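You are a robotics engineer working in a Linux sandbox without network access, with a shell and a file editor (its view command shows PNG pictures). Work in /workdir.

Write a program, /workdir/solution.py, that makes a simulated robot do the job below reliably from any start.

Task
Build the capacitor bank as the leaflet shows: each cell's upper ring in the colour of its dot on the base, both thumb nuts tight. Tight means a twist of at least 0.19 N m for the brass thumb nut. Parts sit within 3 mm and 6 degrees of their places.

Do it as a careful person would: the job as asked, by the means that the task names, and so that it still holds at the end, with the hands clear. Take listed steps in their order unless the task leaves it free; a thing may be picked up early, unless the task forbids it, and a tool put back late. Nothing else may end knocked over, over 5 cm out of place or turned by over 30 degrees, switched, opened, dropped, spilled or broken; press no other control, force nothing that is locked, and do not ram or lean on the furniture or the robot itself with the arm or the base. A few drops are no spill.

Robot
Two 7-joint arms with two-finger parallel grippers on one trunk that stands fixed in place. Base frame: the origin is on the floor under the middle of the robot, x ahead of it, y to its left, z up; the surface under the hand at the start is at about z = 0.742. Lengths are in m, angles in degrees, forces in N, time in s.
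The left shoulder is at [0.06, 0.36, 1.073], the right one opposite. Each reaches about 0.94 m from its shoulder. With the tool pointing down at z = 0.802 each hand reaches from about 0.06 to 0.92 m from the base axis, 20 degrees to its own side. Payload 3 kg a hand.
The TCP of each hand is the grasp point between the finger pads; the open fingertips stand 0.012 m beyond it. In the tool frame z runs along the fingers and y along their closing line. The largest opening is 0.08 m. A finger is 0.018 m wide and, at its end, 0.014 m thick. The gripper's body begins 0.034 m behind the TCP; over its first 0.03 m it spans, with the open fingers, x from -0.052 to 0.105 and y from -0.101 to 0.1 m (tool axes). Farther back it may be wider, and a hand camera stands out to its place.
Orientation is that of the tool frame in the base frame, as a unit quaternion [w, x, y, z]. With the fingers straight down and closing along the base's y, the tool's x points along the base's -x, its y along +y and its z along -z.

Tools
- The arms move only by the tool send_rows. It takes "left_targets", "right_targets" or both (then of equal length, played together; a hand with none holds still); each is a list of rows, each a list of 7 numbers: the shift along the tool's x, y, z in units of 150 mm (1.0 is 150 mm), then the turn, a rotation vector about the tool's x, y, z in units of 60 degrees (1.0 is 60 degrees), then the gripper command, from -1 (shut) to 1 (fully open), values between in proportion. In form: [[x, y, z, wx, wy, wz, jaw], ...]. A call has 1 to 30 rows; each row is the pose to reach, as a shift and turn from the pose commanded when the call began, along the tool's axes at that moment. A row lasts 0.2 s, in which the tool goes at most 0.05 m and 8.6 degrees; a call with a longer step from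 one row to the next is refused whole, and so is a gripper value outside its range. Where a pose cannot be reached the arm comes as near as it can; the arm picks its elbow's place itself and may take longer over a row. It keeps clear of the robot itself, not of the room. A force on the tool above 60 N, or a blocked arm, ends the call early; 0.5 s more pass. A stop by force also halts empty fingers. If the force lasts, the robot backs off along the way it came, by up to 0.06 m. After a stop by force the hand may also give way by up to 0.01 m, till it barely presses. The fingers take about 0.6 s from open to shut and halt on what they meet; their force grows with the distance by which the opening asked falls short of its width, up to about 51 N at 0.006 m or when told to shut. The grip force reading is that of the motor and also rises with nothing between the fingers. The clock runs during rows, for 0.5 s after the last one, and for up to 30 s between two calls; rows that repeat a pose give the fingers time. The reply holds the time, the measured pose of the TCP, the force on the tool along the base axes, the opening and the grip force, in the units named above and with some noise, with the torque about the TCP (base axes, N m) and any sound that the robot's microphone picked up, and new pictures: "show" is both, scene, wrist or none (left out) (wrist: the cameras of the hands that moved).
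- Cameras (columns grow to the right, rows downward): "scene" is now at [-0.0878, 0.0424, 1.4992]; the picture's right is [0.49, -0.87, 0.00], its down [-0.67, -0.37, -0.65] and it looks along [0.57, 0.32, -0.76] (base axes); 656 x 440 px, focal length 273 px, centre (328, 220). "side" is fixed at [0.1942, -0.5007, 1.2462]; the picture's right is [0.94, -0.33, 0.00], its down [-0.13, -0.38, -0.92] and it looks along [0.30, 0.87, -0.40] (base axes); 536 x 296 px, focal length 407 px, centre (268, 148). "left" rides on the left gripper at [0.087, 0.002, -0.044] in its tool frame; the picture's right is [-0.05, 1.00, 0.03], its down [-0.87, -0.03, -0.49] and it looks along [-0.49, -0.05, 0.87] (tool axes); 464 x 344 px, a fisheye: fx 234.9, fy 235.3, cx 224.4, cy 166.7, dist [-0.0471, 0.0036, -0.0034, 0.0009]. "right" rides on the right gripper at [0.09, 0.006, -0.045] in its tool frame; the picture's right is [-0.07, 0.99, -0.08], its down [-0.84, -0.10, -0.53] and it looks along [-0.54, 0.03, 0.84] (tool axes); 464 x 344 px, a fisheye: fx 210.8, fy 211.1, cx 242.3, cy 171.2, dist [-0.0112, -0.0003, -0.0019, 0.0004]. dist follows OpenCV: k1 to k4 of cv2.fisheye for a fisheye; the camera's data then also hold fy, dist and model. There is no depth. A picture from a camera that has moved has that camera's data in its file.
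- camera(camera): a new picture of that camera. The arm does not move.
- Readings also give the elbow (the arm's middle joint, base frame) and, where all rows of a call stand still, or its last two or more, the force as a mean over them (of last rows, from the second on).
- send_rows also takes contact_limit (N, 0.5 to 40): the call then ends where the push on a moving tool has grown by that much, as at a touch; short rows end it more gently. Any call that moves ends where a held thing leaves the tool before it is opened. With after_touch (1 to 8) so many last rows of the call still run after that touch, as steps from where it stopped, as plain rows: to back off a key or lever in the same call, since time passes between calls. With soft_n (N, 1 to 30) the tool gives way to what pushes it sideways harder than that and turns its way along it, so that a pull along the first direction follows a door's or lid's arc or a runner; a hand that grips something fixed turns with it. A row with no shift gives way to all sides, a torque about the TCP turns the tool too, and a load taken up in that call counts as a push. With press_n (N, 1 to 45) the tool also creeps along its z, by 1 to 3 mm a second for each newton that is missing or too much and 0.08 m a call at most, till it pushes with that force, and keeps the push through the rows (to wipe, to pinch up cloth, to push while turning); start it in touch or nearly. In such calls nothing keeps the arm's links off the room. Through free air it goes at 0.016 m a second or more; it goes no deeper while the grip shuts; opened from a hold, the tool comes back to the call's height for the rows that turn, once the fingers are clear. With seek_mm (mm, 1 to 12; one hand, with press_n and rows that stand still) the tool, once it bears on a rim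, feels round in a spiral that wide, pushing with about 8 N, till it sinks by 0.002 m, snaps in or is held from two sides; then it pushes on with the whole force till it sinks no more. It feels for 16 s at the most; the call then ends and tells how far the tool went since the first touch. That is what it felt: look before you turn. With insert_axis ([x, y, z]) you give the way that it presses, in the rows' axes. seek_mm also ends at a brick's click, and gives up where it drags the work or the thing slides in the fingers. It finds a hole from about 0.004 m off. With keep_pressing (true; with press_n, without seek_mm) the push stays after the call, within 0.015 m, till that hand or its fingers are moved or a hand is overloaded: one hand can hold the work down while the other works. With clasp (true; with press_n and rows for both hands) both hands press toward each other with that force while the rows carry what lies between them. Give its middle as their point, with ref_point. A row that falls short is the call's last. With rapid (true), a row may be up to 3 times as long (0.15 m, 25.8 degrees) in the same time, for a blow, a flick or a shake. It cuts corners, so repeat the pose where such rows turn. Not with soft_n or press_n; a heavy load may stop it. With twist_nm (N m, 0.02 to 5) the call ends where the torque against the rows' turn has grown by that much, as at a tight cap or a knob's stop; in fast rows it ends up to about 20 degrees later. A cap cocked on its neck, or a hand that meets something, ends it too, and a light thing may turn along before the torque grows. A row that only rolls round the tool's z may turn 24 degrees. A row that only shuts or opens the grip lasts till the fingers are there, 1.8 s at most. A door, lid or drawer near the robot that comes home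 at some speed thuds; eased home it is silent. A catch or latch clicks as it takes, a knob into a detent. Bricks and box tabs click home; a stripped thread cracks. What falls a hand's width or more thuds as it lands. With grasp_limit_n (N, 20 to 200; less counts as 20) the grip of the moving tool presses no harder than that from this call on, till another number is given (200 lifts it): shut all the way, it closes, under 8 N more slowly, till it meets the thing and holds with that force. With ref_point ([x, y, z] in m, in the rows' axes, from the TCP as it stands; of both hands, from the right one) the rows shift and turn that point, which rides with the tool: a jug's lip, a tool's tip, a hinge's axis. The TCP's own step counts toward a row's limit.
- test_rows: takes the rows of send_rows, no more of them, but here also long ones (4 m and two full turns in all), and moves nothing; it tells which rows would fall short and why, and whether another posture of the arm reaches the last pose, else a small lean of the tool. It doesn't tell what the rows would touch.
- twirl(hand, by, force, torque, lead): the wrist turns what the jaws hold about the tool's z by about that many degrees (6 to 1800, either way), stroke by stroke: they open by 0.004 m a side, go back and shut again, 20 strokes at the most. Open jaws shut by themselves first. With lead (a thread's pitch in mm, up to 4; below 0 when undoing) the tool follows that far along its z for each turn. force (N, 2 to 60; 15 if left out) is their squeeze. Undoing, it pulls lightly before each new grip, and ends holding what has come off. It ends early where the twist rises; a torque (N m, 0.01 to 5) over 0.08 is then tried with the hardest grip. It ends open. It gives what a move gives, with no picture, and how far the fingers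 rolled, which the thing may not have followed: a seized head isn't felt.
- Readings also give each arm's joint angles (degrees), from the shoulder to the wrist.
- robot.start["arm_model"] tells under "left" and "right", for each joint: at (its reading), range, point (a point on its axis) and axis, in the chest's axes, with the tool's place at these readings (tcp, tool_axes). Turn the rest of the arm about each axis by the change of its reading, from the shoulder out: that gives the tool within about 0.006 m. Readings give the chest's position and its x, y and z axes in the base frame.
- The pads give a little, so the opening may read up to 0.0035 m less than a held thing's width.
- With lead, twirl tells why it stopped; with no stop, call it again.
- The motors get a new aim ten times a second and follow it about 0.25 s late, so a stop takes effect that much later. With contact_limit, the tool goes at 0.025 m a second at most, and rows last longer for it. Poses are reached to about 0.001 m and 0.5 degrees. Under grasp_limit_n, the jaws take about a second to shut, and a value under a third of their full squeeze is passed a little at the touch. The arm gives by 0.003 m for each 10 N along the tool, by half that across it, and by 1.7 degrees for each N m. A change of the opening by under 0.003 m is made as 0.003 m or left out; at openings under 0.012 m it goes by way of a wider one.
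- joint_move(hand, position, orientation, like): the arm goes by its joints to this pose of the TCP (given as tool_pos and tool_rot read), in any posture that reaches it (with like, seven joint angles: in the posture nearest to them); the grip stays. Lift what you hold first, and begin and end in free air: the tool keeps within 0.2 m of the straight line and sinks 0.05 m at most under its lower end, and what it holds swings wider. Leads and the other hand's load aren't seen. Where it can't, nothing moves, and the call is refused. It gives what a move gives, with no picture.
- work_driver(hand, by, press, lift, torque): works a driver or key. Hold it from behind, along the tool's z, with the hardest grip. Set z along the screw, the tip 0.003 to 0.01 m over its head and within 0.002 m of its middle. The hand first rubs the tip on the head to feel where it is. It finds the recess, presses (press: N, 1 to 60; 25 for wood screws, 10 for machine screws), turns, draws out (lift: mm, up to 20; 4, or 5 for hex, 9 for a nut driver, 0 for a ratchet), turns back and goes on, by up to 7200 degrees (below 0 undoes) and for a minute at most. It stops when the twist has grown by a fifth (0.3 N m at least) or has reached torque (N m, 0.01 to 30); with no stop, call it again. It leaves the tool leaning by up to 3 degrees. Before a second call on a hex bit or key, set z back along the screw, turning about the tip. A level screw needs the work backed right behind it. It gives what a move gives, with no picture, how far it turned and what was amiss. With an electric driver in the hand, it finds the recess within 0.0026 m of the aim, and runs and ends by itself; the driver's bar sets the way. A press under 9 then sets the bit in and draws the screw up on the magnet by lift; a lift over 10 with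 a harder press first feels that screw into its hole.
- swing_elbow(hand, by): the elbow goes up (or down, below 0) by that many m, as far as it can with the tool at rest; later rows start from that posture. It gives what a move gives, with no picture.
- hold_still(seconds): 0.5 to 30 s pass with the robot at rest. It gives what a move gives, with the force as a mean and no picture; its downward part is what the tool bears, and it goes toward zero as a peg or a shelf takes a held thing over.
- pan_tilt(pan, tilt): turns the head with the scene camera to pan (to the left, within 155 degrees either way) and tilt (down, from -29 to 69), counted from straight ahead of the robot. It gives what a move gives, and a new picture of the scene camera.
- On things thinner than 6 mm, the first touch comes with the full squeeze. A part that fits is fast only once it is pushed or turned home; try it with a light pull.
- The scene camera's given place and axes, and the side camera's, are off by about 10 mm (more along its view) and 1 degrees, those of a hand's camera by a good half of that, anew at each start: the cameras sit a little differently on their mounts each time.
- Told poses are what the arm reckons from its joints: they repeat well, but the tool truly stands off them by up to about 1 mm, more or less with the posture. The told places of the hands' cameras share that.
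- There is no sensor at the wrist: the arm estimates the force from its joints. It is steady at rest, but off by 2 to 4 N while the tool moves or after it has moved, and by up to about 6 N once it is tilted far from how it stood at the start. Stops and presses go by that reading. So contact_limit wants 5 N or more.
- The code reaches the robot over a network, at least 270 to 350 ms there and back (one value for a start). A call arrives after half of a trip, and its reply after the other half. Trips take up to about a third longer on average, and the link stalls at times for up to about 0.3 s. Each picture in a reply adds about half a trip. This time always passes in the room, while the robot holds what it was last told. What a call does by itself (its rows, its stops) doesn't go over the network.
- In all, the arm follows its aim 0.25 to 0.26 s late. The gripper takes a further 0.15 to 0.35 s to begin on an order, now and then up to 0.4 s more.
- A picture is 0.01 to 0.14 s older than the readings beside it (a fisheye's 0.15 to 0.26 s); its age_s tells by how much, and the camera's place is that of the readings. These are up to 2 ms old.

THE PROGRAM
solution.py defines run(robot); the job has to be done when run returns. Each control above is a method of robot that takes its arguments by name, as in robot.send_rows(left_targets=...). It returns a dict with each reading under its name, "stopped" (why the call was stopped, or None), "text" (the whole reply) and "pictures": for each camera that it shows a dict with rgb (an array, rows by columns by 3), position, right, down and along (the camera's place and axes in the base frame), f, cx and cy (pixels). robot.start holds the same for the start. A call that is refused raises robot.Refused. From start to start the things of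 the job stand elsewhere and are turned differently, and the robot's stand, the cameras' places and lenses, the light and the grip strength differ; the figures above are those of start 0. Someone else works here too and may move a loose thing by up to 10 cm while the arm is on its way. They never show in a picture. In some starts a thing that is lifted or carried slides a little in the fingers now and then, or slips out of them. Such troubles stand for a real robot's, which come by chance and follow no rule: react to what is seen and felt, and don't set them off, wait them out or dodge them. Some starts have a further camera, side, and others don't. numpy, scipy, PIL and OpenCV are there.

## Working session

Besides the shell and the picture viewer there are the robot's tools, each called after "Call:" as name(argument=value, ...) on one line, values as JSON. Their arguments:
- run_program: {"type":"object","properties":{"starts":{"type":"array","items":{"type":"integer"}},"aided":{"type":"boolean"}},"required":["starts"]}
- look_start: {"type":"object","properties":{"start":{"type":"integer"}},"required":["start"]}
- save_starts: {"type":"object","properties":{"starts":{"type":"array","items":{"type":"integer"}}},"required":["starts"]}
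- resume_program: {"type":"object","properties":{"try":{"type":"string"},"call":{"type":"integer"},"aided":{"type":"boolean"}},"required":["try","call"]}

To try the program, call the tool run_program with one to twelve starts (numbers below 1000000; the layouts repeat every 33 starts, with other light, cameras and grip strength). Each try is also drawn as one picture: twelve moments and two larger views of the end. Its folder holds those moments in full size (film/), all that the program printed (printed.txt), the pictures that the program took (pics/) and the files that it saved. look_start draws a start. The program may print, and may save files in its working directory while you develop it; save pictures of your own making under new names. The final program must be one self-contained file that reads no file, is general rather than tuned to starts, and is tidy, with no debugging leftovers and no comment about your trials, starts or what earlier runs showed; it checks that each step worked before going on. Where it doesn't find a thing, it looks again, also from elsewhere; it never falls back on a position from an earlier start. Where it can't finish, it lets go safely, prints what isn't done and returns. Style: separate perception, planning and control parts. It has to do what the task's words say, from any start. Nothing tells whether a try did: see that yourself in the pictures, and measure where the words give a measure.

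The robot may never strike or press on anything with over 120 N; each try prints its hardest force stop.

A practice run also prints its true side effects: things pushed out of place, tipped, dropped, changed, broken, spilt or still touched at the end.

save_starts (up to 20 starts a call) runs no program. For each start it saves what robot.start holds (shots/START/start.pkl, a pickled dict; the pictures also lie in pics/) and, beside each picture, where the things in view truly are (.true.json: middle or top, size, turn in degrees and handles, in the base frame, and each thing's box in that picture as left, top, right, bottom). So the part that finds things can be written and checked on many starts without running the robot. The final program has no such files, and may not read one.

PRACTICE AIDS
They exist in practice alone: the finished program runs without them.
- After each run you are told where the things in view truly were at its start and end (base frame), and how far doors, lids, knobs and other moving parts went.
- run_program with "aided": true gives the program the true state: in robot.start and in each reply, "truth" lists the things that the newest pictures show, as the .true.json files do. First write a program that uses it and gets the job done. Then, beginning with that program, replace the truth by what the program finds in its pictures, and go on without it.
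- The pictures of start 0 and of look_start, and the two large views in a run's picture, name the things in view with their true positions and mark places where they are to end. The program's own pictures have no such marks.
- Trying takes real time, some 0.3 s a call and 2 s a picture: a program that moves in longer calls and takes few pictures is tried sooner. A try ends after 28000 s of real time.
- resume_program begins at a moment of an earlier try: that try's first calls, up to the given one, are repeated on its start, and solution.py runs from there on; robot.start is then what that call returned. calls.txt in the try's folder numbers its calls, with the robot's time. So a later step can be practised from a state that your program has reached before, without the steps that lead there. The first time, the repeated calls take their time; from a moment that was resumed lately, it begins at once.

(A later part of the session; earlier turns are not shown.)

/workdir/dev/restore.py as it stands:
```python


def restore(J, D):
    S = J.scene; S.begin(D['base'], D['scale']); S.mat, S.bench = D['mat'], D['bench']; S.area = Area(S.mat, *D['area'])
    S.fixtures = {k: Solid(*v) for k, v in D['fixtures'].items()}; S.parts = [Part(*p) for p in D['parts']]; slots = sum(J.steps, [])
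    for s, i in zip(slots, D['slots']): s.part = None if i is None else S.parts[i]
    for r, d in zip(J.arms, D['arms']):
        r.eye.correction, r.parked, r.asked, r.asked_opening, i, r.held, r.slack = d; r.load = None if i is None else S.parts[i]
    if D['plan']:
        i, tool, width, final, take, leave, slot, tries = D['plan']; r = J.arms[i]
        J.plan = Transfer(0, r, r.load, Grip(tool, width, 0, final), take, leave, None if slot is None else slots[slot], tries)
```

```bash
cd /workdir && cat src/j_job.py
```

```text
# ======================================================================================
# The job: handling parts
# ======================================================================================

PUSH = {"link": 6, "frame": 10, "bar": 10, "cell": 10, "red post": 7, "black post": 7, "nut": 6}
ASIDE = np.array([(0, 0), (0, 0), (1.3, 0), (-1.3, 0), (0, 1.2), (0, -1.2), (2.6, 0), (-2.6, 0)]) * MM


class Fitter:
    """Takes parts, builds them in and sets them down, and checks each of these moves."""

    def __init__(self, mover):
        self.mover, self.planner, self.scene = mover, mover.planner, mover.scene

    def close_in(self, plan, views):
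        """Finds the part that is to be taken, and moves the planned grip along with it."""
        part, seen = plan.part, self.scene.see_resting(plan.part, views)
        if seen is None:
            raise Trouble(f"the {part.kind} is not where it was")
        tool, part.frame = seen @ inverse(part.frame) @ plan.take, seen
        if not is_near(tool, plan.take, 8 * MM):
            raise Trouble(f"the {part.kind} has moved a little")
        plan.take = tool

    def approach(self, plan, opening, near):
        """Brings the fingers to so near their place on the part."""
        self.mover.go_over(plan.arm, shifted(plan.take, near))
        plan.arm.set_fingers(opening)
        from_afar = plan.arm.look()
        self.close_in(plan, [from_afar])
        self.mover.descend(plan.arm, shifted(plan.take, near))
        self.close_in(plan, [from_afar, plan.arm.look()])

    def slide(self, plan):
        arm, way = plan.arm, (plan.leave - plan.take)[:3, 3]
        self.approach(plan, 2 * MM, 0.03 * Z)
        arm.feel(shifted(plan.take, 4 * MM * Z), shifted(plan.take, -2.5 * MM * Z), stride=[5 * MM, MM], limit=12)
        trace("note", "bear", (arm.tool - plan.take)[:3, 3] * 1e3, arm.force, bool(arm.stopped))
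        arm.line(shifted(arm.asked, way), stride=2 * MM)
        trace("note", "slid", way * 1e3, arm.force)
        plan.part.frame = shifted(plan.part.frame, way)
        self.mover.ascend(arm)

    def take(self, plan):
        arm, part, near = plan.arm, plan.part, 0.03 * way_out(plan.take)
        gap = finger_gaps(self.scene.solids(part), plan.take[None], plan.grip.width)[0]
        self.approach(plan, plan.grip.width + max(gap, GAPS[-1]), near)
        arm.feel(shifted(plan.take, 0.9 * near), plan.take, stride=5 * MM, limit=8)
        if not arm.is_at(plan.take, 3 * MM):
            raise Trouble(f"the fingers did not get round the {part.kind}")
        arm.set_fingers(0)
        trace("note", "grip", arm.opening * 1e3, plan.grip.width * 1e3, gap * 1e3)
        if not -5 * MM < arm.opening - plan.grip.width < 10 * MM:
            arm.set_fingers(plan.grip.width + max(gap, GAPS[-1]))
            raise Trouble(f"the fingers did not close on the {part.kind}")
        square = shifted(inverse(plan.grip.tool), (inverse(arm.tool) @ plan.take)[:3, 3] * [1, 0, 1])
        axes = square[:3, 2], (inverse(plan.take) @ part.frame)[:3, 2]
        arm.load, arm.slack = part, angle_between(*axes)
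        arm.held = pose(rotation=turn(unit(np.cross(*axes)), 0.7 * arm.slack)) @ square
        self.mover.ascend(arm)
        self.check_load(arm)

    def check_load(self, arm):
        """Looks how the part lies in the fingers. Returns that view."""
        view = arm.look()
        held = None if arm.dropped() else self.scene.see_held(arm.load, arm.held, arm.slack, view)
        if held is None:
            raise Trouble(f"the {arm.load.kind} has slipped")
        arm.held, arm.load.frame = held, arm.tool @ held
        return view

    def sight(self, plan, overhead=True):
        """Looks at the load and the bank. Returns by how much the arm misjudges its pose."""
        view, hidden = self.check_load(plan.arm), overhead and plan.slot.kind == "bar"
        if not (hidden or self.scene.see_bank([view])) and self.scene.should_show_bank(view):
            raise Trouble("the bank is not where it was")
        return view.drift

    def aim(self, plan, drift):
        """The tool pose that puts the load into its slot."""
        tool = inverse(drift) @ plan.slot.aim(self.scene) @ plan.spin @ inverse(plan.arm.held)
        if not (plan.holds_as_planned() or self.planner.allows(plan, tool)):
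            raise Trouble(f"the {plan.part.kind} has slid too far in the fingers")
        return tool

    def bring_over_slot(self, plan):
        """Brings the load to just over its slot."""
        arm, slot, scene = plan.arm, plan.slot, self.scene
        plan.spin = inverse(slot.pose(scene)) @ plan.leave @ inverse(plan.grip.tool)
        aside = -0.1 * scene.base[:3, 1] * (slot.kind == "bar")  # from overhead, a bar hides the bank
        self.mover.go_over(arm, shifted(plan.leave, aside))
        drift = self.sight(plan, overhead=False)
        if slot.kind == "bar":
            self.mover.go_over(arm, plan.leave)
        height = slot.ledges[0] * scene.unit + (14 if slot.kind == "cell" else 6) * MM
        self.mover.descend(arm, shifted(self.aim(plan, drift), height * Z))

    def sink(self, plan, tool, goal):
        """Lowers the load toward a height over its slot, till it touches. Returns the height at which it is seen."""
        arm, slot, height = plan.arm, plan.slot, (plan.arm.asked - tool)[2, 3]
        heights = min(goal + 0.02, height), min(goal, height)
        arm.feel(*[shifted(arm.asked, (to - height) * Z) for to in heights], stride=[5 * MM, 1.5 * MM],
                 limit=PUSH[slot.kind])
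        across, above, _ = slot.miss(self.scene, self.sight(plan) @ arm.load.frame)
        trace("note", "sink", (arm.tool - tool)[:3, 3] * 1e3, bool(arm.stopped), "miss", np.array([across * 1e3, above * 1e3, _]))
        return above if across < 6 * MM else np.inf

    def lower(self, plan, tool):
        """Lowers the load into its slot, feeling for the way in where it catches. Tells whether it got home."""
        arm, ledges = plan.arm, np.array(plan.slot.ledges) * self.scene.unit
        arm.feel(shifted(tool, (arm.asked - tool)[2, 3] * Z), shifted(tool, (ledges[0] + 2.5 * MM) * Z))
        if plan.slot.kind in BEAMS:  # caught at one end, a beam would swivel in the fingers rather than stop the arm
            entered = self.sink(plan, tool, ledges[0] - 9 * MM) < ledges[0] - 3 * MM
            goals = 0.7 * MM, -4 * MM  # it is pressed on the loose stack only if it hangs askew
            return entered and any(-2.5 * MM < self.sink(plan, tool, goal) < 4.5 * MM for goal in goals)
        above = self.sink(plan, tool, -MM)
        for _ in ledges:
            if 0.55 * ledges[-1] < above < ledges[0] + 3 * MM:
                way = arm.seek()  # once the load is in, the loose base goes along
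                self.scene.move_base(shifted(self.scene.base, way))
                above = self.sink(plan, tool, -MM)
        return above < ledges[-1] - 0.8 * MM

    def insert(self, plan):
        """Puts the load into its slot, and tries again a little aside if it does not go in."""
        arm, slot = plan.arm, plan.slot
        line_of_sight = turn(Z, heading(plan.leave[:3, :3] @ arm.eye.mount[:3, 3]))[:, :2]
        for aside in ASIDE if slot.kind in BEAMS else ASIDE[:4]:
            tool = shifted(self.aim(plan, self.sight(plan)), line_of_sight @ aside)
            if self.lower(plan, tool):
                return
            rise = (tool - arm.asked)[2, 3] + slot.ledges[0] * self.scene.unit + 6 * MM
            arm.feel(shifted(arm.asked, max(rise, 4 * MM) * Z), limit=20)
        raise Trouble(f"the {slot.name} does not go in")

    def draw_base(self, plan, way):
        """Draws the base along by the part that sits in it and is still held."""
        for _ in range(4):  # the force counts only at rest: a stretched arm that moves reads pushes that are not there
            start = plan.arm.tool
            plan.arm.line(shifted(plan.arm.asked, way / 4), stride=1.5 * MM)
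            self.scene.move_base(shifted(self.scene.base, (plan.arm.tool - start)[:3, 3]))
            self.sight(plan)
            if plan.arm.stopped or length(plan.arm.force) > 25:
                return

    def let_go(self, plan):
        arm = plan.arm
        gap = finger_gaps(self.scene.solids(plan.part), arm.tool[None], plan.grip.width)[0]
        arm.set_fingers(max(plan.grip.width, arm.opening) + np.clip(gap, GAPS[-1], GAPS[1]))
        plan.part.frame, arm.load = arm.tool @ arm.held, None

    def build_in(self, plan):
        self.bring_over_slot(plan)
        self.insert(plan)
        if (plan.slot.kind, plan.slot.x) == ("link", 0) and length(self.planner.base_shift()) > 0.02:
            self.draw_base(plan, self.planner.base_shift())
        self.let_go(plan)
        self.mover.ascend(plan.arm)

    def set_down(self, plan):
        arm, part = plan.arm, plan.part
        self.mover.go_over(arm, plan.leave)
        tool = plan.leave @ inverse(plan.grip.tool) @ inverse(arm.held)
        self.mover.descend(arm, shifted(tool, 0.025 * Z))
        arm.feel(shifted(tool, 5 * MM * Z), shifted(tool, -3 * MM * Z), stride=[5 * MM, 1.5 * MM], limit=6)
        if arm.dropped() or (arm.tool - tool)[2, 3] > (8 + 4 * plan.tries) * MM:
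            raise Trouble(f"the {part.kind} did not get down to its spot")
        self.let_go(plan)
        part.frame = settled(part.kind, self.scene.shapes[part.kind], part.frame, self.scene.bench)
        self.mover.ascend(arm)


# ======================================================================================
# The job: tightening the nuts
# ======================================================================================

TIGHT = 0.19
TWIST_DOUBT = 0.25  # N m by which a few of the arm's readings may be off


class Tightener:
    """Turns the thumb nuts stroke by stroke, as fingers do."""

    def __init__(self, mover):
        self.mover, self.scene = mover, mover.scene

    def reach(self, slot, stroke):
        """Brings the open fingers round the nut on its rod."""
        scene, arm = self.scene, stroke.arm
        self.mover.go_over(arm, scene.base @ stroke.middle)
        arm.set_fingers(stroke.width + GAPS[2])
        for height in (0.025, 0):
            view = arm.look()
            scene.see_bank([view])
            if scene.see_nut(slot.part, slot.seat(scene), view) is None:
                raise Trouble(f"the {slot.name} is not where it was")
            self.mover.descend(arm, shifted(scene.base @ stroke.middle, height * Z))

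    @staticmethod
    def roll(stroke, angles, opening=None):
        """Returns the twist that the arm reads at the end."""
        if not stroke.arm.roll(angles, opening):
            raise Trouble(f"the hand was stopped at the nut: {stroke.arm.stopped}")
        return stroke.arm.twist

    def roll_back(self, stroke, opening):
        """Opens, rolls back to the start of the stroke and sets the fingers."""
        back = heading((inverse(self.scene.base @ stroke.middle) @ stroke.arm.asked)[:3, 0]) + stroke.sweep / 2
        angles = np.r_[np.linspace(0, -back, 2 + int(abs(back) / 21)), -back]
        self.roll(stroke, [*angles, -back], [stroke.width + GAPS[2]] * len(angles) + [opening])
        if abs(stroke.arm.opening - max(opening, stroke.width)) > 4 * MM:
            raise Trouble("the fingers did not close on the nut")

    def run_down(self, slot, stroke):
        """Spins the nut with a light grip to just short of the bar."""
        nut = slot.part
        while (nut.frame - slot.seat(self.scene))[2, 3] > 1.3 * MM:
            self.roll_back(stroke, stroke.width - 4 * MM)
            self.roll(stroke, np.linspace(0, stroke.sweep, 7)[1:])
            nut.frame = shifted(nut.frame, -stroke.sweep / 360 * THREAD_PITCH * MM * Z)

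    def idle_twist(self, stroke):
        """What the arm reads while it rolls with open fingers."""
        self.roll_back(stroke, stroke.width + GAPS[2])
        return np.mean([self.roll(stroke, [stroke.sweep / 10]) for _ in range(10)])

    def nip_up(self, stroke):
        """Turns on with the whole grip, in steps that shrink as the twist grows. Tells whether the nut got tight.

        That takes a few high readings, many lower ones (the fingers slip), or that the nut drags the whole bank round.
        """
        scene, arm, idle = self.scene, stroke.arm, self.idle_twist(stroke)
        before, twists, step, left = scene.base, [0.0] * 40, 3, 0
        for _ in range(160):
            if left < step:
                self.roll_back(stroke, 0)
                left = stroke.sweep
            twists, left = twists[1:] + [self.roll(stroke, [step]) - idle], left - step
            if step < 20:
                scene.see_bank([arm.look()])
            trace("note", "nip", float(step), f"{twists[-1]:.2f} {idle:.2f}", -heading((inverse(before) @ scene.base)[:3, 0]))
            dragged = heading((inverse(scene.base) @ before)[:3, 0])
            if np.mean(twists[-3:]) > TIGHT + TWIST_DOUBT or np.mean(twists) > TIGHT or dragged > 3:
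                return True
            step = min(1.5 * step, np.interp(np.mean(twists[-3:]), [0.07, 0.18, 0.33], [20, 7, 3]))
        return False

    def turn(self, slot, stroke, fully):
        """Runs a nut down, and nips it up if fully. Tells whether it is tight."""
        try:
            self.reach(slot, stroke)
            self.run_down(slot, stroke)
            return fully and self.nip_up(stroke)
        finally:
            stroke.arm.set_fingers(stroke.width + GAPS[2])
            self.mover.ascend(stroke.arm)


# ======================================================================================
# The job: the leaflet's steps
# ======================================================================================

class Job:
    def __init__(self, robot):
        head = robot.start["pictures"]["scene"]
        looked_at = head["position"] + head["along"] * (ROUGH_BASE_TOP - head["position"][2]) / head["along"][2]
        self.arms, self.steps = [Arm(robot, "left"), Arm(robot, "right")], leaflet_steps()
        self.scene = Scene(pose(looked_at, turn(Z, -90)), 1.0)
        self.planner = Planner(self.scene, self.arms)
        self.mover = Mover(self.planner)
        self.lookout, self.fitter, self.tightener = Lookout(self.mover), Fitter(self.mover), Tightener(self.mover)
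        self.plan = None  # the transfer that was last begun
        self.tight = set()

    def do(self):
        self.lookout.survey()
        for step in self.steps:
            self.complete(step)
        one, other = self.steps[-1]
        self.tighten(other, fully=False)  # one tight nut alone would lever the bar up
        for slot in (one, other):
            if self.tighten(slot, fully=True):
                self.tight.add(slot)

    def complete(self, step):
        """Fills the slots of a step, whatever troubles come up on the way, as long as there is a plan."""
        self.planner.failures, at_a_loss = [], 0
        for _ in range(12 + 3 * len(step)):
            slots = [slot for slot in step if slot.part is None]
            if not slots:
                return
            self.lookout.search(slots)
            trace("state", self)
            try:
                self.advance(slots, may_slide=at_a_loss > 0)
                at_a_loss = 0
            except Trouble as trouble:
                at_a_loss = 0 if self.plan else at_a_loss + 1
                if at_a_loss == 3:
                    raise
                print(f"trouble: {trouble}")
                with troubles_reported():
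                    self.recover(slots)
        raise Trouble("there were too many troubles")

    def next_transfer(self, slots, may_slide):
        """What the bank would wall in is moved away in time: cells before the frame, other parts before the cells."""
        kinds = ["cell"] if slots[0].kind == "frame" else []
        if len(slots) == COUNTS["cell"]:
            kinds = ["link", *POSTS, "bar", "nut"]
        for part in [part for kind in kinds for part in self.scene.loose(kind)]:
            plan = self.planner.clearing(part)
            if plan:
                return plan
        return self.planner.choose(slots, may_slide)

    def advance(self, slots, may_slide=False):
        """Brings one part into one of the slots, or nearer to it."""
        if self.plan and self.plan.arm.load:
            self.plan = self.planner.onward(self.plan, slots if self.plan.tries < 2 else [])
        else:
            self.plan = None
            self.plan = self.next_transfer(slots, may_slide)
            goal = self.plan.slot.name if self.plan.slot else "a free spot"
            print(f"{self.plan.arm.side} hand: {self.plan.part.kind} to {goal}")
            trace("plan", self.plan)
            if not self.plan.grip:
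                self.fitter.slide(self.plan)
                self.lookout.review(self.plan.part.frame[:3, 3])
                return
            self.fitter.take(self.plan)
            if not self.plan.holds_as_planned():
                self.plan = self.planner.onward(self.plan, slots if self.plan.slot else [])
        trace("plan", self.plan)
        if self.plan.slot:
            self.fitter.build_in(self.plan)
            self.lookout.inspect(self.plan.slot, self.plan.part)
        else:
            self.fitter.set_down(self.plan)
            if self.plan.tries:
                self.lookout.review((self.scene.base + self.plan.leave)[:3, 3] / 2)

    def recover(self, slots):
        """Gets the hand clear and looks anew at where the trouble was.

        A part that was let go in its slot counts if it sits right after all. One that has fallen is taken up again.
        """
        plan, scene = self.plan, self.scene
        scene.hints = [Part(slot.kind, slot.pose(scene)) for slot in slots]
        places = [part.frame[:3, 3] for kind in kinds_of(slots) for part in scene.loose(kind)]
        load = plan and plan.arm.load
        if plan:
            self.planner.failures.append(plan.leave if load else plan.take)
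            plan.tries, places = plan.tries + 1, [plan.arm.tool[:3, 3]]
            self.mover.ascend(plan.arm)
        if load:
            if not plan.arm.dropped():
                return  # looking round has to wait till the hand is empty
            scene.parts.remove(load)
            plan.arm.load = None
        for place in places:
            self.lookout.review(place)
        for slot, part in itertools.product([] if load else slots, scene.parts):
            if slot.part is None and not part.built_in and slot.fits(scene, part, 2):
                self.lookout.inspect(slot, part)

    def tighten(self, slot, fully):
        """Turns a nut down, and tight if fully. Tells whether it is tight."""
        self.planner.failures = []
        for _ in range(4):
            stroke = self.planner.stroke(slot)
            trace("state", self)
            print(f"{stroke.arm.side} hand: turning the {slot.name}")
            try:
                return self.tightener.turn(slot, stroke, fully)
            except Trouble as trouble:
                print(f"trouble: {trouble}")
                self.planner.failures.append(self.scene.base @ stroke.middle)
                self.lookout.review(self.scene.base[:3, 3])
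        return False

    def wind_down(self):
        """Sets down what is still held, takes both hands clear, and tells what is not done."""
        for _ in range(4):
            with troubles_reported():
                if self.plan and self.plan.arm.load and not self.plan.arm.dropped():
                    self.planner.failures.append(self.plan.leave)
                    self.mover.ascend(self.plan.arm)
                    self.advance([])
                for arm in self.arms:
                    self.mover.park(arm)
        undone = [slot.name for step in self.steps for slot in step if slot.part is None]
        undone += [f"tightening the {slot.name}" for slot in self.steps[-1] if slot not in self.tight]
        print(f"not done: {', '.join(undone)}" if undone else "the bank is built")


def run(robot):
    job = Job(robot)
    try:
        job.do()
    except Trouble as trouble:
        print(f"giving up: {trouble}")
    finally:
        job.wind_down()
```

```bash
cd /workdir && cat dev/mock.py && cat dev/final.py && cat src/a_head.py
```

```text
from tplan2 import *
import sol
rng=np.random.default_rng(int(sys.argv[3])); P=float(sys.argv[2])
class Mock:
    class Refused(Exception): pass
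    def setup(s,J): s.J=J; s.A={a.side:a for a in J.arms}; s.T={a.side:a.tool for a in J.arms}; s.Q={a.side:a.joints for a in J.arms}; s.W={k:.08 for k in s.T}; s.n=0; s.t=0
    def reply(s):
        r={'stopped':None}; s.n+=1; s.t+=.9
        for k,t in s.T.items(): r.update({k+'_tool_pos':t[:3,3],k+'_tool_rot':np.roll(Rotation.from_matrix(t[:3,:3]).as_quat(),1),k+'_joint angles':np.degrees(s.Q[k]),k+'_force':[0,0,0],k+'_moment':[0,0,rng.uniform(0,.6)*(s.W[k]<.029)],k+'_grip_width':s.W[k]})
        return r
    def send_rows(s,**kw):
        k='left' if 'left_targets' in kw else 'right'; rows=np.array(kw[k+'_targets']); full=np.r_[np.zeros((1,7)),rows]
        d=length(np.diff(full[:,:3],axis=0),axis=1)*.15; assert d.max()<.05 and length(np.diff(full[:,3:6],axis=0),axis=1).max()*60<(24 if d.max()<1e-6 else 8.6)
        s.t+=np.maximum(d/.025 if 'contact_limit' in kw else 0*d,.2).sum()
        s.T[k]=s.T[k]@pose(rows[-1,:3]*.15,turn(rows[-1,3:6],60)); s.Q[k]=s.A[k].kinematics.solve(s.T[k][None],s.Q[k])[0][0]; w=(rows[-1,6]+1)*.04
        s.W[k]=.025*S.scale if w<.026*S.scale and all(x.part for x in J.steps[-1]) else w if w>0 else s.J.plan.grip.width-.001 if s.W[k]>0 and rng.random()>P/8 else 0
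        p=s.J.plan
        if p and p.slot and p.arm.load and p.arm.side==k: s.T[k]=shifted(s.T[k],max((p.slot.pose(S)-s.T[k]@p.arm.held)[2,3],0)*Z*S.is_on_bank(p.part))
        return s.reply()
    def joint_move(s,hand,position,like,orientation):
        s.t+=abs(s.Q[hand]-np.radians(like)).max()/.75; s.T[hand]=pose(position,Rotation.from_quat(np.roll(orientation,-1)).as_matrix()); s.Q[hand]=np.radians(like); return s.reply()
    def twirl(s,hand,**k): s.W[hand]=.035; s.T[hand]=shifted(s.T[hand],(s.J.plan.leave-s.T[hand])[2,3]*Z); return dict(s.reply(),stopped='the twist reached the torque that was asked',text='')
    def camera(s,camera):
        s.n+=1; s.t+=.4; p=dict(s.start['pictures'][camera]); c=s.T[camera]@s.A[camera].eye.told_mount; p.update(position=c[:3,3],right=c[:3,0],down=c[:3,1],along=c[:3,2]); return {'pictures':{camera:p}}
rb=Mock(); J=job_for(sys.argv[1],rb); rb.setup(J); S=J.scene; ok=lambda:rng.random()>P
HOME=[(p,p.frame) for p in S.parts]
def review(v,a):
    for p,f in HOME:
        if p not in S.parts: p.frame=f; S.parts.append(p)
S.see_resting=lambda p,v:p.frame if ok() else None; S.see_nut=lambda p,s,v:p.frame if ok() else None; S.see_held=lambda p,h,s,v:(h if ok() else pose([.003,0,.002],turn(Y,3))@h) if ok() else None
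S.see_bank=lambda v:v if ok() else []; S.see_placed=lambda p,pl,v:p.frame if ok() else None; S.review=review; J.lookout.survey=lambda:None
try: J.do()
except Trouble as t: print('GIVE UP',t)
J.wind_down(); print(rb.n,'calls',round(rb.t),'s')
"""writes the final solution.py (no trace hooks) and checks it for unused names and long lines"""
import glob,re,ast,sys,collections
t=''.join(open(p).read() for p in sorted(glob.glob('/workdir/src/*.py')))
t=t.replace('def trace(*args):\n    pass\n\n\n','')
t=re.sub(r'^ *trace\(.*\n','',t,flags=re.M).rstrip('\n')+'\n'
assert 'trace' not in t
out='/workdir/solution.py' if 'write' in sys.argv else '/workdir/v/final.py'
open(out,'w').write(t); tree=ast.parse(t)
words=collections.Counter(re.findall(r'[A-Za-z_]\w*',re.sub(r'""".*?"""|#.*','',re.sub(r'"""[\s\S]*?"""','',t))))
for n in ast.walk(tree):
    names=[n.name] if isinstance(n,(ast.FunctionDef,ast.ClassDef)) else [a.asname or a.name for a in n.names] if isinstance(n,(ast.Import,ast.ImportFrom)) else [n.id] if isinstance(n,ast.Name) and isinstance(n.ctx,ast.Store) else [n.attr] if isinstance(n,ast.Attribute) and isinstance(n.ctx,ast.Store) else []
    for x in names:
        if words[x]<2: print('unused',x,n.lineno)
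    if isinstance(n,ast.FunctionDef):
        loads={m.id for m in ast.walk(n) if isinstance(m,ast.Name) and isinstance(m.ctx,ast.Load)}
        for x in {m.id for m in ast.walk(n) if isinstance(m,ast.Name) and isinstance(m.ctx,ast.Store)}|{a.arg for a in n.args.args}:
            if x not in loads and x!='_': print('unused local',n.name,x)
L=t.split('\n'); print(len(L),'lines; over 120/130/140:',[sum(len(l)>w for l in L) for w in (120,130,140)])
if 'long' in sys.argv:
    for i,l in enumerate(L):
        if len(l)>130: print(i+1,len(l),l.strip()[:60])
"""Builds the capacitor bank of the leaflet with a two-armed robot.

Parts of this file: geometry and the kit's shapes, perception (hand cameras), planning (reach,
clearance, grasps), control (one arm's moves) and the job (the leaflet's steps, each one checked).
Lengths are in m and angles in degrees, except for joint vectors, which are in radians.
"""
import itertools
from contextlib import contextmanager
from dataclasses import dataclass, field, replace
from functools import cached_property, lru_cache
from operator import itemgetter

import cv2
import numpy as np
from scipy import fft, ndimage
from scipy.optimize import least_squares
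from scipy.spatial.transform import Rotation

# ======================================================================================
# Geometry
# ======================================================================================

MM = 0.001
X, Y, Z = np.eye(3)
TOOL_DOWN = np.diag([-1.0, 1.0, -1.0])
inverse = np.linalg.inv
length = np.linalg.norm
first = itemgetter(0)


class Trouble(Exception):
    """A step did not work out."""


@contextmanager
def troubles_reported():
    try:
        yield
    except Trouble as trouble:
        print(f"trouble: {trouble}")


def unit(v):
    return v / (length(v, axis=-1, keepdims=True) + 1e-12)


def turn(axis, degrees):
    return Rotation.from_rotvec(np.radians(degrees)[..., None] * np.asarray(axis, float)).as_matrix()


def pose(position=(0, 0, 0), rotation=np.eye(3)):
    """A pose as a 4 x 4 matrix, or a stack of them."""
    result = np.zeros(np.broadcast_shapes(np.shape(position)[:-1], np.shape(rotation)[:-2]) + (4, 4))
    result[..., :3, :3], result[..., :3, 3], result[..., 3, 3] = rotation, position, 1
    return result


def shifted(frame, offset):
    return pose(offset) @ frame


def carry(frame, points):
    """Points given in a frame (or in each of a stack of frames), in that frame's parent."""
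    points = np.asarray(points, float)
    if frame.ndim == 2:
        return points @ frame[:3, :3].T + frame[:3, 3]
    return points @ frame[:, :3, :3].transpose(0, 2, 1) + frame[:, None, :3, 3]


def heading(v):
    return np.degrees(np.arctan2(v[1], v[0]))


def angle_between(a, b):
    return np.degrees(np.arccos(np.clip(np.sum(unit(a) * unit(b), axis=-1), -1, 1)))


def rotation_vector(rotation):
    return Rotation.from_matrix(rotation).as_rotvec(degrees=True)


def blend(a, b, share):
    """The pose that lies a share of the straight way from a to b."""
    swing = turn(rotation_vector(b[:3, :3] @ a[:3, :3].T), share)
    return pose(a[:3, 3] + share * (b[:3, 3] - a[:3, 3]), swing @ a[:3, :3])


def apart(a, b):
    """How far two poses differ, up to a hand's width from their origins."""
    return length(carry(a, 0.05 * np.eye(3)) - carry(b, 0.05 * np.eye(3)), axis=1).max()


def is_near(a, b, within):
    return apart(a, b) < within


def tool_rotation(yaw, pitch=0.0, roll=0.0):
    """Fingers down, the camera facing along yaw; pitch swings the fingers that way too."""
    return turn(Z, yaw) @ turn(Y, -pitch) @ turn(X, roll) @ TOOL_DOWN


def lattice(*axes):
    return np.stack(np.meshgrid(*axes, indexing="ij"), axis=-1)
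```

```bash
cd /workdir && cat src/h_arm.py src/i_move.py
```

```text
# ======================================================================================
# Control
# ======================================================================================

class Arm:
    """One arm with its gripper and its camera."""

    def __init__(self, robot, side):
        self.robot, self.side = robot, side
        self.note(robot.start)
        self.kinematics = Kinematics(robot.start["arm_model"][side], np.array(robot.start["chest position"]))
        self.eye = Eye(robot.start["pictures"][side], self.tool)
        self.asked, self.asked_opening, self.parked = self.tool, MAX_OPENING, False
        self.load, self.held = None, None  # the part in the fingers, and its pose there
        self.slack = 0.0  # how askew it was taken

    def note(self, reply):
        def reading(name):
            return np.array(reply[f"{self.side}_{name}"], float)

        self.tool = pose(reading("tool_pos"), Rotation.from_quat(np.roll(reading("tool_rot"), -1)).as_matrix())
        self.joints = np.radians(reading("joint angles"))
        self.force, self.twist = reading("force"), reading("moment")[2]
        self.opening, self.stopped = float(reading("grip_width")), reply.get("stopped")
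        return reply

    def call(self, control, **arguments):
        try:
            return self.note(getattr(self.robot, control)(**arguments))
        except self.robot.Refused as refusal:
            raise Trouble(f"{control} was refused: {refusal}") from refusal

    def follow(self, poses, opening=None, **options):
        """Runs through tool poses, one a row, with one opening or one for each. Tells whether it got to the end."""
        openings = np.minimum(self.asked_opening if opening is None else opening, np.full(len(poses), MAX_OPENING))
        self.asked_opening = openings[-1]
        for start in range(0, len(poses), 30):
            path = np.array([self.asked, *poses[start:start + 30]])
            steps, jaws = inverse(self.asked) @ path[1:], 2 * openings[start:start + 30] / MAX_OPENING - 1
            rows = np.c_[steps[:, :3, 3] / 0.15, rotation_vector(steps[:, :3, :3]) / 60, jaws]
            self.call("send_rows", **{f"{self.side}_targets": rows.tolist()}, **options)
            if self.stopped:
                passed = [blend(a, b, share) for a, b in zip(path, path[1:]) for share in np.linspace(0, 1, 40)]
                self.assume(min(passed, key=lambda frame: apart(frame, self.tool)), "row's line" in self.stopped)
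                return False
            self.assume(path[-1], self.is_at(path[-1], (1.6 + 0.15 * length(self.force)) * MM))
        return True

    def assume(self, asked, holds):
        """Rows count from the pose last asked for, unless the robot has given that up for the measured one."""
        self.asked = asked if holds else self.tool

    def line(self, *corners, stride=0.035, opening=None, **options):
        """Goes straight from corner to corner, by one stride a row at most."""
        poses, start = [], self.asked
        for corner, most in zip(corners, np.broadcast_to(stride, len(corners))):
            step = inverse(start) @ corner
            count = 1 + int(max(length(step[:3, 3]) / most, length(rotation_vector(step[:3, :3])) / 6))
            poses, start = poses + [blend(start, corner, (k + 1) / count) for k in range(count)], corner
        return self.follow(poses + poses[-1:], opening, **options)

    def feel(self, *corners, stride=0.01, limit=10):
        """Goes slowly and stops at a touch. Tells whether it got to the end untouched."""
        return self.line(*corners, stride=stride, contact_limit=limit)

    def roll(self, angles, opening=None):
        """Rolls the tool about its own axis to each of these angles in turn, counted from where it stands."""
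        return self.follow(self.asked @ pose(rotation=turn(Z, angles)), opening)

    def seek(self):
        """Bears down on the load and feels round in a spiral till it sinks. Returns how far the tool went."""
        start = self.tool
        self.follow([self.asked] * 3, press_n=8, seek_mm=4, insert_axis=(-self.asked[2, :3]).tolist())
        self.asked = self.tool
        return (self.tool - start)[:3, 3]

    def swing(self, tool, joints):
        """Goes to a tool pose by the joints. Tells whether it got there."""
        try:
            self.call("joint_move", hand=self.side, position=tool[:3, 3].tolist(), like=np.degrees(joints).tolist(),
                      orientation=np.roll(Rotation.from_matrix(tool[:3, :3]).as_quat(), 1).tolist())
            self.assume(tool, self.is_at(tool, 2 * MM))
        except Trouble:
            path = np.linspace(self.joints, joints, 3 + int(np.degrees(abs(joints - self.joints).max()) / 5))
            self.line(*self.kinematics.forward(path[1:-1])[0], tool)
        return not self.stopped and self.is_at(tool, 0.01)

    def dropped(self):
        """Whether the fingers have shut on nothing."""
        return self.opening < 3 * MM

    def is_at(self, tool, within):
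        return is_near(self.tool, tool, within)

    def set_fingers(self, opening):
        self.follow([self.asked] * 3, opening)

    def look(self):
        view = View(self.robot.camera(camera=self.side)["pictures"][self.side], self.eye, self.opening)
        self.tool = view.tool
        return view


class Mover:
    """Moves the arms about without touching anything. One arm works at a time, while the other is parked."""

    def __init__(self, planner):
        self.planner, self.scene, self.arms = planner, planner.scene, planner.arms

    def other(self, arm):
        return self.arms[arm is self.arms[0]]

    def body(self, arm):
        """The hand with its load, as balls in the tool's frame."""
        load = [moved_balls(arm.held, self.scene.shapes[arm.load.kind].balls)] if arm.load else []
        return np.vstack([PALM, finger_balls(arm.opening)] + load)

    def travel(self, arm, stop):
        for tool, joints in self.planner.route(arm, stop, self.body(arm), arm.load):
            arm.parked = False
            if not arm.swing(tool, joints):
                raise Trouble(f"the {arm.side} arm stopped on its way: {arm.stopped}")

    def park(self, arm):
        if not arm.parked:
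            self.travel(arm, self.planner.parking(arm))
            arm.parked = True

    def go(self, arm, stop):
        self.park(self.other(arm))
        self.travel(arm, stop)

    def go_over(self, arm, tool):
        self.go(arm, self.planner.standoff(arm, tool, self.body(arm), arm.load))

    @staticmethod
    def descend(arm, tool):
        """From a standoff across to over a pose, and warily down to it."""
        arm.feel(shifted(tool, (arm.asked - tool)[2, 3] * Z), tool)
        if arm.stopped and not arm.dropped():
            arm.feel(tool, stride=5 * MM)
        if arm.stopped or not arm.is_at(tool, 4 * MM):
            raise Trouble(f"the {arm.side} hand did not get down: {arm.stopped}")

    def ascend(self, arm):
        """Up off a part or with it, and across to a standoff."""
        if arm.parked:
            return
        clear = shifted(arm.asked, 0.025 * (Z if arm.load else way_out(arm.tool)))
        tool, _ = self.planner.standoff(arm, clear, self.body(arm), arm.load, arm.joints)
        arm.line(clear, shifted(clear, (tool - clear)[2, 3] * Z), tool, stride=[0.008, 0.025, 0.025])


# ======================================================================================
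# The job: looking round
# ======================================================================================

ROUGH_BASE_TOP = 0.756
SURVEY_PLACES = ([(-0.05, -0.12), (-0.3, -0.12), (-0.32, 0.05), (-0.3, 0.2), (-0.05, 0.1)],
                 [(0.15, -0.12), (0.36, -0.12), (0.36, 0.04), (0.34, 0.19), (0.15, 0.1)])


class Lookout:
    """Takes the hand cameras to where they see what has to be known."""

    def __init__(self, mover):
        self.mover, self.planner, self.scene, self.arms = mover, mover.planner, mover.scene, mover.arms

    def look_round(self, arm, stops):
        views = []
        for stop in stops:
            try:
                self.mover.go(arm, stop)
            except Trouble as trouble:
                print(f"left out a view: {trouble}")
                continue
            arm.follow([arm.asked] * (1 if arm.asked_opening == MAX_OPENING else 4), MAX_OPENING)
            views.append(arm.look())
        return views

    def find_the_base(self, rough):
        """Looks from high up round a rough guess of its pose."""
        left, right = self.arms
        right.parked = right.swing(*self.planner.parking(right))
        for x, y, z, pitch in ((0.03, 0, 0.3, -5), (0.03, 0, 0.3, 15), (-0.03, -0.08, 0.32, 0),
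                               (-0.03, 0.06, 0.32, 0), (-0.06, 0, 0.22, 20)):
            reach = rough[:3, 3] + [x, y, z] - left.kinematics.shoulder
            tool = pose(left.kinematics.shoulder + reach * min(1, 0.68 / length(reach)),
                        tool_rotation(heading(reach) / 2, pitch))
            if left.swing(tool, left.kinematics.solve(tool[None])[0][0]) and left.follow([tool]):
                found = find_base(left.look(), rough, 0.4)
                if found:
                    return found
        raise Trouble("the base was not found")

    def calibrate(self, arm, base_known):
        """Returns the base's pose with the kit's scale, and the views that were taken."""
        views = []
        for count in (8, 5, 5):
            views += self.look_round(arm, self.planner.calibration_stops(arm, count))
            found = calibrate(arm.eye, views, self.scene.base, self.scene.scale, base_known)
            if found:
                return found, views
        raise Trouble(f"the {arm.side} camera could not be calibrated")

    def overview(self, arm, places):
        stops = (stop for x, y in places
                 for stop in self.planner.views_of(arm, carry(self.scene.mat, [x, y, 0]), 0.09, 0.28, 1))
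        return self.look_round(arm, stops)

    def survey(self):
        """Calibrates each hand's camera on the base's dots, and looks over that hand's half of the bench."""
        scene, (left, right) = self.scene, self.arms
        scene.begin(*self.find_the_base(scene.base))
        found, views_of_base = self.calibrate(left, False)
        scene.begin(*found)
        views = self.overview(left, SURVEY_PLACES[0])
        views_of_base += self.calibrate(right, True)[1]
        furnished = False
        for arm, places in itertools.islice(itertools.cycle(zip(self.arms, SURVEY_PLACES)), 1, 5):
            views += self.overview(arm, places)
            furnished, scene.parts = furnished or scene.find_fixtures(views, views_of_base), []
            scene.find_missing(views, scene.area)
            if furnished and not scene.missing():
                break
        scene.add_board()

    def look_into(self, point, reach, height):
        arm = min(self.arms, key=lambda arm: length((point - arm.kinematics.shoulder)[:2]) + 0.15 * arm.parked)
        views = self.look_round(arm, self.planner.views_of(arm, point, reach, height, 4))
        return self.scene.review(views, self.scene.around(point, 1.85 * reach)) if len(views) > 1 else []

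    def review(self, point):
        """Looks anew at what lies round a point, from several sides, and then from nearer at what is in doubt."""
        doubts = self.look_into(np.r_[point[:2], self.scene.bench], 0.12, 0.25)
        if doubts:
            self.look_into(doubts[0], 0.04, 0.11)

    def search(self, slots):
        """Looks over the bench till there is a part for one of these slots."""
        for x, y in itertools.chain(*SURVEY_PLACES * 2):
            if any(self.scene.loose(slot.kind) for slot in slots):
                return
            self.review(carry(self.scene.mat, [x, y, 0]))
        raise Trouble(f"no {slots[0].kind} is to be found")

    def inspect(self, slot, part):
        """Measures from two sides how a part sits, and counts it as built in if it sits right."""
        scene, reach = self.scene, max(SIZES[part.kind][0] * self.scene.unit / 2, 0.06)
        point = np.r_[part.frame[:2, 3], scene.base[2, 3] + 0.04]
        arm = min(self.arms, key=lambda arm: arm.parked)
        views = scene.see_bank(self.look_round(arm, self.planner.views_of(arm, point, reach, 0.13, 2)))
        seen = scene.see_placed(part, slot.pose(scene), views) if views else None
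        if seen is None:
            raise Trouble(f"the {slot.name} is not to be seen in its place")
        part.frame = seen
        trace("note", slot.name, np.array(slot.miss(scene, seen)) * [1e3, 1e3, 1], (inverse(slot.pose(scene)) @ seen)[:3, 3] * 1e3)
        if not slot.fits(scene, part):
            raise Trouble(f"the {slot.name} does not sit right")
        slot.part, part.built_in = part, True
```

```bash
cd /workdir && export OMP_NUM_THREADS=1 OPENBLAS_NUM_THREADS=1 && cat dev/build.py | head -30; head -20 dev/tplan2.py; python3 dev/final.py; cd dev; (timeout 560 python3 mock.py 5 0.06 1 > ../v/mock1.txt 2>&1 &) ; timeout 560 python3 mock.py 12 0.08 2 > ../v/mock2.txt 2>&1; sleep 5; tail -70 ../v/mock1.txt; echo ------; tail -70 ../v/mock2.txt
```

```text
import sys,glob
parts=sorted(glob.glob('/workdir/src/*.py'))+['/workdir/dev/'+a+'.py' for a in sys.argv[1:]]
open('/workdir/solution.py','w').write(''.join(open(p).read() for p in parts).rstrip('\n')+'\n')
open('/workdir/dev/sol.py','w').write(''.join(open(p).read() for p in sorted(glob.glob('/workdir/src/*.py'))))
"""tplan2.py layouts.. : plans the whole job on saved scenes"""
import sys; sys.path.insert(0,'/workdir/dev')
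from job import *
import time
def job_for(n,rb=None):
    st,D=pickle.load(open(f'/workdir/dev/scenes/{n}.pkl','rb')); rb=rb or types.SimpleNamespace(); rb.start=st; J=Job(rb); restore(J,D); J.scene.fixtures.pop('fuse holder',0); J.scene.fixtures.update({k:J.scene.block(*c) for k,c in FURNITURE.items()}); return J
def play(J,until=None):
    out=[]
    try:
      for step in J.steps[:until]:
        for _ in range(16):
            slots=[s for s in step if s.part is None]
            if not slots: break
            p=J.next_transfer(slots,True)
            if not p.grip:
                w=(p.leave-p.take)[:3,3]; out.append('%sSLIDE%s:%.0f(%.0f)[%.0f,%.0f]'%(p.arm.side[0].upper(),p.part.kind[:2],p.cost,angle_between(p.take[:3,2],-Z),*(w@J.scene.base[:3,:2]*1e3))); p.part.frame=shifted(p.part.frame,w); continue
            if p.cost>3 or not p.slot: out.append('%s%s:%.0f(%.0f/%.0f)'%(p.arm.side[0].upper(),(p.slot.name[:2]+p.slot.name[-1]) if p.slot else '>'+p.part.kind[:2]+(('E%.0f'%(p.grip.width/J.scene.unit)) if not p.grip.final else '')+('!' if p.part.kind!=slots[0].kind and slots[0].kind=='cell' else ''),p.cost,angle_between(p.take[:3,2],-Z),angle_between(p.leave[:3,2],-Z)))
            p.part.frame=p.leave@inverse(p.grip.tool)
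            if p.tries:
                a=angle_between(p.part.frame[:3,2],Z); t,h=min(STANCES[p.part.kind],key=lambda s:abs(s[0]-a)); f=p.part.frame
unused run 2548
unused __lt__ 1491
2556 lines; over 120/130/140: [0, 0, 0]
left hand: link to lower link 2
trouble: the lower link 2 does not sit right
trouble: the lower link 2 does not sit right
left hand: link to lower link 2
trouble: the link has slipped
right hand: link to lower link 2
right hand: link to lower link 1
trouble: the link has slipped
trouble: the bank is not where it was
right hand: link to lower link 1
trouble: the link has slipped
right hand: link to lower link 1
right hand: frame to cell frame
left hand: cell to cell 5
trouble: the cell 5 is not to be seen in its place
trouble: the cell 5 is not to be seen in its place
left hand: cell to cell 3
trouble: the cell 3 is not to be seen in its place
left hand: cell to a free spot
right hand: cell to cell 5
left hand: cell to cell 4
left hand: cell to cell 2
left hand: cell to a free spot
right hand: cell to cell 1
left hand: cell to cell 6
trouble: the cell 6 is not to be seen in its place
left hand: link to upper link 2
left hand: link to upper link 1
trouble: the link has slipped
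left hand: red post to red post
left hand: black post to black post
right hand: bar to clamp bar
trouble: the bar has slipped
trouble: the bank is not where it was
right hand: bar to clamp bar
trouble: the clamp bar does not sit right
right hand: bar to clamp bar
trouble: the clamp bar is not to be seen in its place
right hand: nut to right thumb nut
trouble: the nut is not where it was
right hand: nut to right thumb nut
trouble: the right thumb nut is not to be seen in its place
left hand: nut to left thumb nut
trouble: the bank is not where it was
left hand: turning the right thumb nut
trouble: the right thumb nut is not where it was
right hand: turning the right thumb nut
right hand: turning the left thumb nut
right hand: turning the right thumb nut
the bank is built
922 calls 1561 s
------
right hand: link to lower link 2
trouble: the link is not where it was
right hand: link to lower link 2
left hand: link to lower link 3
trouble: the link is not where it was
left hand: link to lower link 3
trouble: the link has slipped
trouble: the bank is not where it was
left hand: link to lower link 3
right hand: link to lower link 1
trouble: the link is not where it was
right hand: link to lower link 1
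right hand: frame to cell frame
left hand: cell to cell 5
trouble: the bank is not where it was
left hand: cell to a free spot
left hand: cell to cell 5
trouble: the fingers did not close on the cell
right hand: cell to cell 5
trouble: the bank is not where it was
right hand: cell to a free spot
right hand: cell to cell 5
trouble: the cell 5 is not to be seen in its place
right hand: cell to cell 2
left hand: cell to cell 4
left hand: cell to cell 6
trouble: the bank is not where it was
left hand: cell to cell 6
left hand: link to upper link 1
right hand: link to upper link 2
trouble: the link has slipped
trouble: the bank is not where it was
right hand: link to upper link 2
trouble: the upper link 2 does not sit right
trouble: the upper link 2 does not sit right
left hand: link to upper link 2
left hand: red post to red post
trouble: the red post has slipped
left hand: red post to red post
trouble: the red post is not to be seen in its place
left hand: black post to black post
right hand: bar to clamp bar
trouble: the bar has slipped
trouble: the bar has slipped
right hand: bar to clamp bar
right hand: nut to right thumb nut
trouble: the nut has slipped
trouble: the left thumb nut is not to be seen in its place
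left hand: nut to right thumb nut
left hand: turning the right thumb nut
left hand: turning the left thumb nut
left hand: turning the right thumb nut
the bank is built
1022 calls 1728 s
```

```bash
cd /workdir && cat dev/resume.py; grep -v '~' runs/029_start138/out.txt | head -60; sed -n 175,200p runs/029_start138/calls.txt
```

```text
"""resume.py run idx [calls] [extra..] : builds solution.py that goes on from the state saved at call idx of that run"""
import sys,pickle,base64,zlib,subprocess,numpy as np,copy,os
run,idx=sys.argv[1],int(sys.argv[2]); calls=int(sys.argv[3]) if len(sys.argv)>3 else 1100
L=pickle.load(open(f'/workdir/runs/{run}/log.pkl','rb')); T=pickle.load(open(f'/workdir/runs/{run}/trace.pkl','rb'))
D=[t[2] for t in T if t[1]=='state' and t[0]==idx][-1]
st=copy.deepcopy(L[0][2]); st.pop('truth',0)
for p in st['pictures'].values(): p['rgb']=p['rgb']*0
last=[r for n,k,r in L[:idx+1] if 'left_tool_pos' in r][-1]; last={k:v for k,v in last.items() if k.startswith(('left_','right_'))}
blob=base64.b64encode(zlib.compress(pickle.dumps((st,last,D))))
open('/workdir/dev/_resume.py','w').write(open('/workdir/dev/restore.py').read()+f'''
import pickle as _p, base64 as _b, zlib as _z
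_ST, _READ, _D = _p.loads(_z.decompress(_b.b64decode({blob!r})))
_init = Job.__init__
def _resumed(self, robot):
    robot.start = _ST; LOG[0] = ('start', {{}}, _ST); _init(self, robot)
    for r in self.arms: r.note(_READ)
    restore(self, _D); globals()['CALLS'] = {calls}; globals()['LIMIT'] = 1e9
Job.__init__ = _resumed
Lookout.survey = lambda self: None
''')
subprocess.run(['python3','/workdir/dev/build.py','_resume']+sys.argv[4:]+['rec'])
left hand: link to lower link 2
   [84] t=112 cost 0.6 at [599.01  98.01 764.19] tilt 0/0 grip [0.   0.   9.33]
   [92] grip 18.7 19.6 14.0
   [101] sink [ 0.8 -0.2  4.2] True miss [0.7 4.6 0.4]
   [102] KEY the left tool went since the first touch: [0.0007, -0.0016, -0.0042]
   [104] sink [ 1.3 -2.2  0.1] True miss [0.6 0.3 0.5]
   [112] lower link 2 [ 0.8 -0.   0. ] [ 0.6 -0.5 -0. ]
left hand: link to lower link 3
   [112] t=204 cost 1.5 at [652.15 108.16 763.68] tilt 10/10 grip [ 0.    0.   10.71]
   [119] grip 18.7 19.6 10.0
   [128] sink [ 1.  -0.   3.9] True miss [0.7 4.1 0.8]
   [129] KEY the left tool went since the first touch: [-0.0012, 0.0057, -0.0039]
   [131] sink [ 0.1  5.7 -0.3] False miss [ 0.6 -0.3  0.2]
   [139] lower link 3 [ 0.7 -0.   0.1] [-0.5  0.4 -0. ]
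left hand: link to lower link 1
   [139] t=270 cost 3.4 at [697.17 126.09 763.43] tilt 0/0 grip [0.   0.   9.33]
   [146] grip 18.7 19.6 7.0
   [155] sink [ 0.2 -0.3  0.3] False miss [0.5 0.3 0.1]
   [163] lower link 1 [ 0.5 -0.   0.2] [-0.1 -0.5 -0. ]
left hand: frame to cell frame
   [163] t=318 cost 0.2 at [535.96 383.62 750.51] tilt 0/0 grip [0.   0.   9.04]
   [170] grip 49.2 49.6 14.0
   [171] send_rows STOP stopped in row 11 (left hand): the held thing left the tool
   [171] KEY heard: thud
trouble: the frame has slipped
   [185] bank [-0.1 -0.8 -0.4] 0.80 5
left hand: frame to cell frame
   [185] t=360 cost 0.9 at [535.98 383.49 750.51] tilt 0/0 grip [0.   0.   9.04]
   [192] grip 49.2 49.6 14.0
   [195] joint_move STOP stopped (left hand): the held thing left the tool
trouble: the left arm stopped on its way: stopped (left hand): the held thing left the tool; the commanded pose is now the measured one
   [208] bank [ 0.3  0.2 -1. ] 0.58 5
   [214] cell frame [0.2 0.  0.2] [ 0.2 -0.1  0. ]
left hand: cell to cell 5
   [214] t=438 cost 6.2 at [439.58 624.89 763.4 ] tilt 55/35 grip [-4.02  0.   31.51]
   [221] grip 33.6 34.7 14.0
   [224] joint_move REFUSED it found no way there; nothing moved
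   [232] sink [-0.3 -0.1  0.2] False miss [0.1 0.3 0.2]
   [240] cell 5 [0.5 0.  0. ] [-0.   0.5  0. ]
left hand: cell to a free spot
   [240] t=518 cost 8.1 at [475.62 749.84 763.4 ] tilt 10/0 grip [  0.   -20.92   0.  ]
   [247] grip 62.8 64.5 14.0
left hand: cell to cell 3
   [254] t=584 cost 2.9 at [545.94 217.63 763.4 ] tilt 45/45 grip [-1.41  0.   17.28]
   [261] grip 34.3 34.7 14.0
   [270] sink [ 0.6 -0.   0.3] False miss [0.6 0.1 0.2]
   [278] cell 3 [0.7 0.  0. ] [ 0.7 -0.   0. ]
left hand: cell to a free spot
   [278] t=652 cost 19.9 at [589.53 791.98 763.4 ] tilt 20/0 grip [0. 4. 0.]
   [285] grip 69.6 70.9 14.0
left hand: cell to cell 1
   [292] t=722 cost 5.1 at [537.16 277.04 763.4 ] tilt 45/45 grip [-1.41  0.   27.19]
   [299] grip 33.8 34.7 14.0
   [308] sink [0.4 0.2 0. ] False miss [0.6 0.2 0.2]
   [317] cell 1 [1.1 0.  0. ] [-1.1  0.3  0. ]
left hand: cell to cell 4
   [317] t=786 cost 0.4 at [590.75 689.45 787.98] tilt 0/0 grip [  0.     0.   -19.83]
   [324] grip 34.5 34.7 14.0
   [333] sink [ 0.6 -0.3  0.7] False miss [0.9 0.7 0.3]
   [341] cell 4 [0.5 0.  0. ] [ 0.2 -0.4 -0. ]
175 347.5 s send_rows
176 347.8 s camera
177 350.0 s joint_move
178 351.0 s send_rows
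179 351.3 s camera
180 353.4 s joint_move
181 354.4 s send_rows
182 354.7 s camera
183 358.3 s joint_move
184 360.0 s send_rows
185 360.3 s camera
186 372.9 s joint_move
187 374.7 s send_rows
188 375.0 s camera
189 380.9 s send_rows
190 381.1 s camera
191 384.3 s send_rows
192 386.1 s send_rows
193 389.2 s send_rows
194 389.4 s camera
195 395.1 s joint_move
196 397.3 s send_rows
197 399.2 s joint_move
198 401.7 s send_rows
199 401.9 s camera
200 404.4 s joint_move
```

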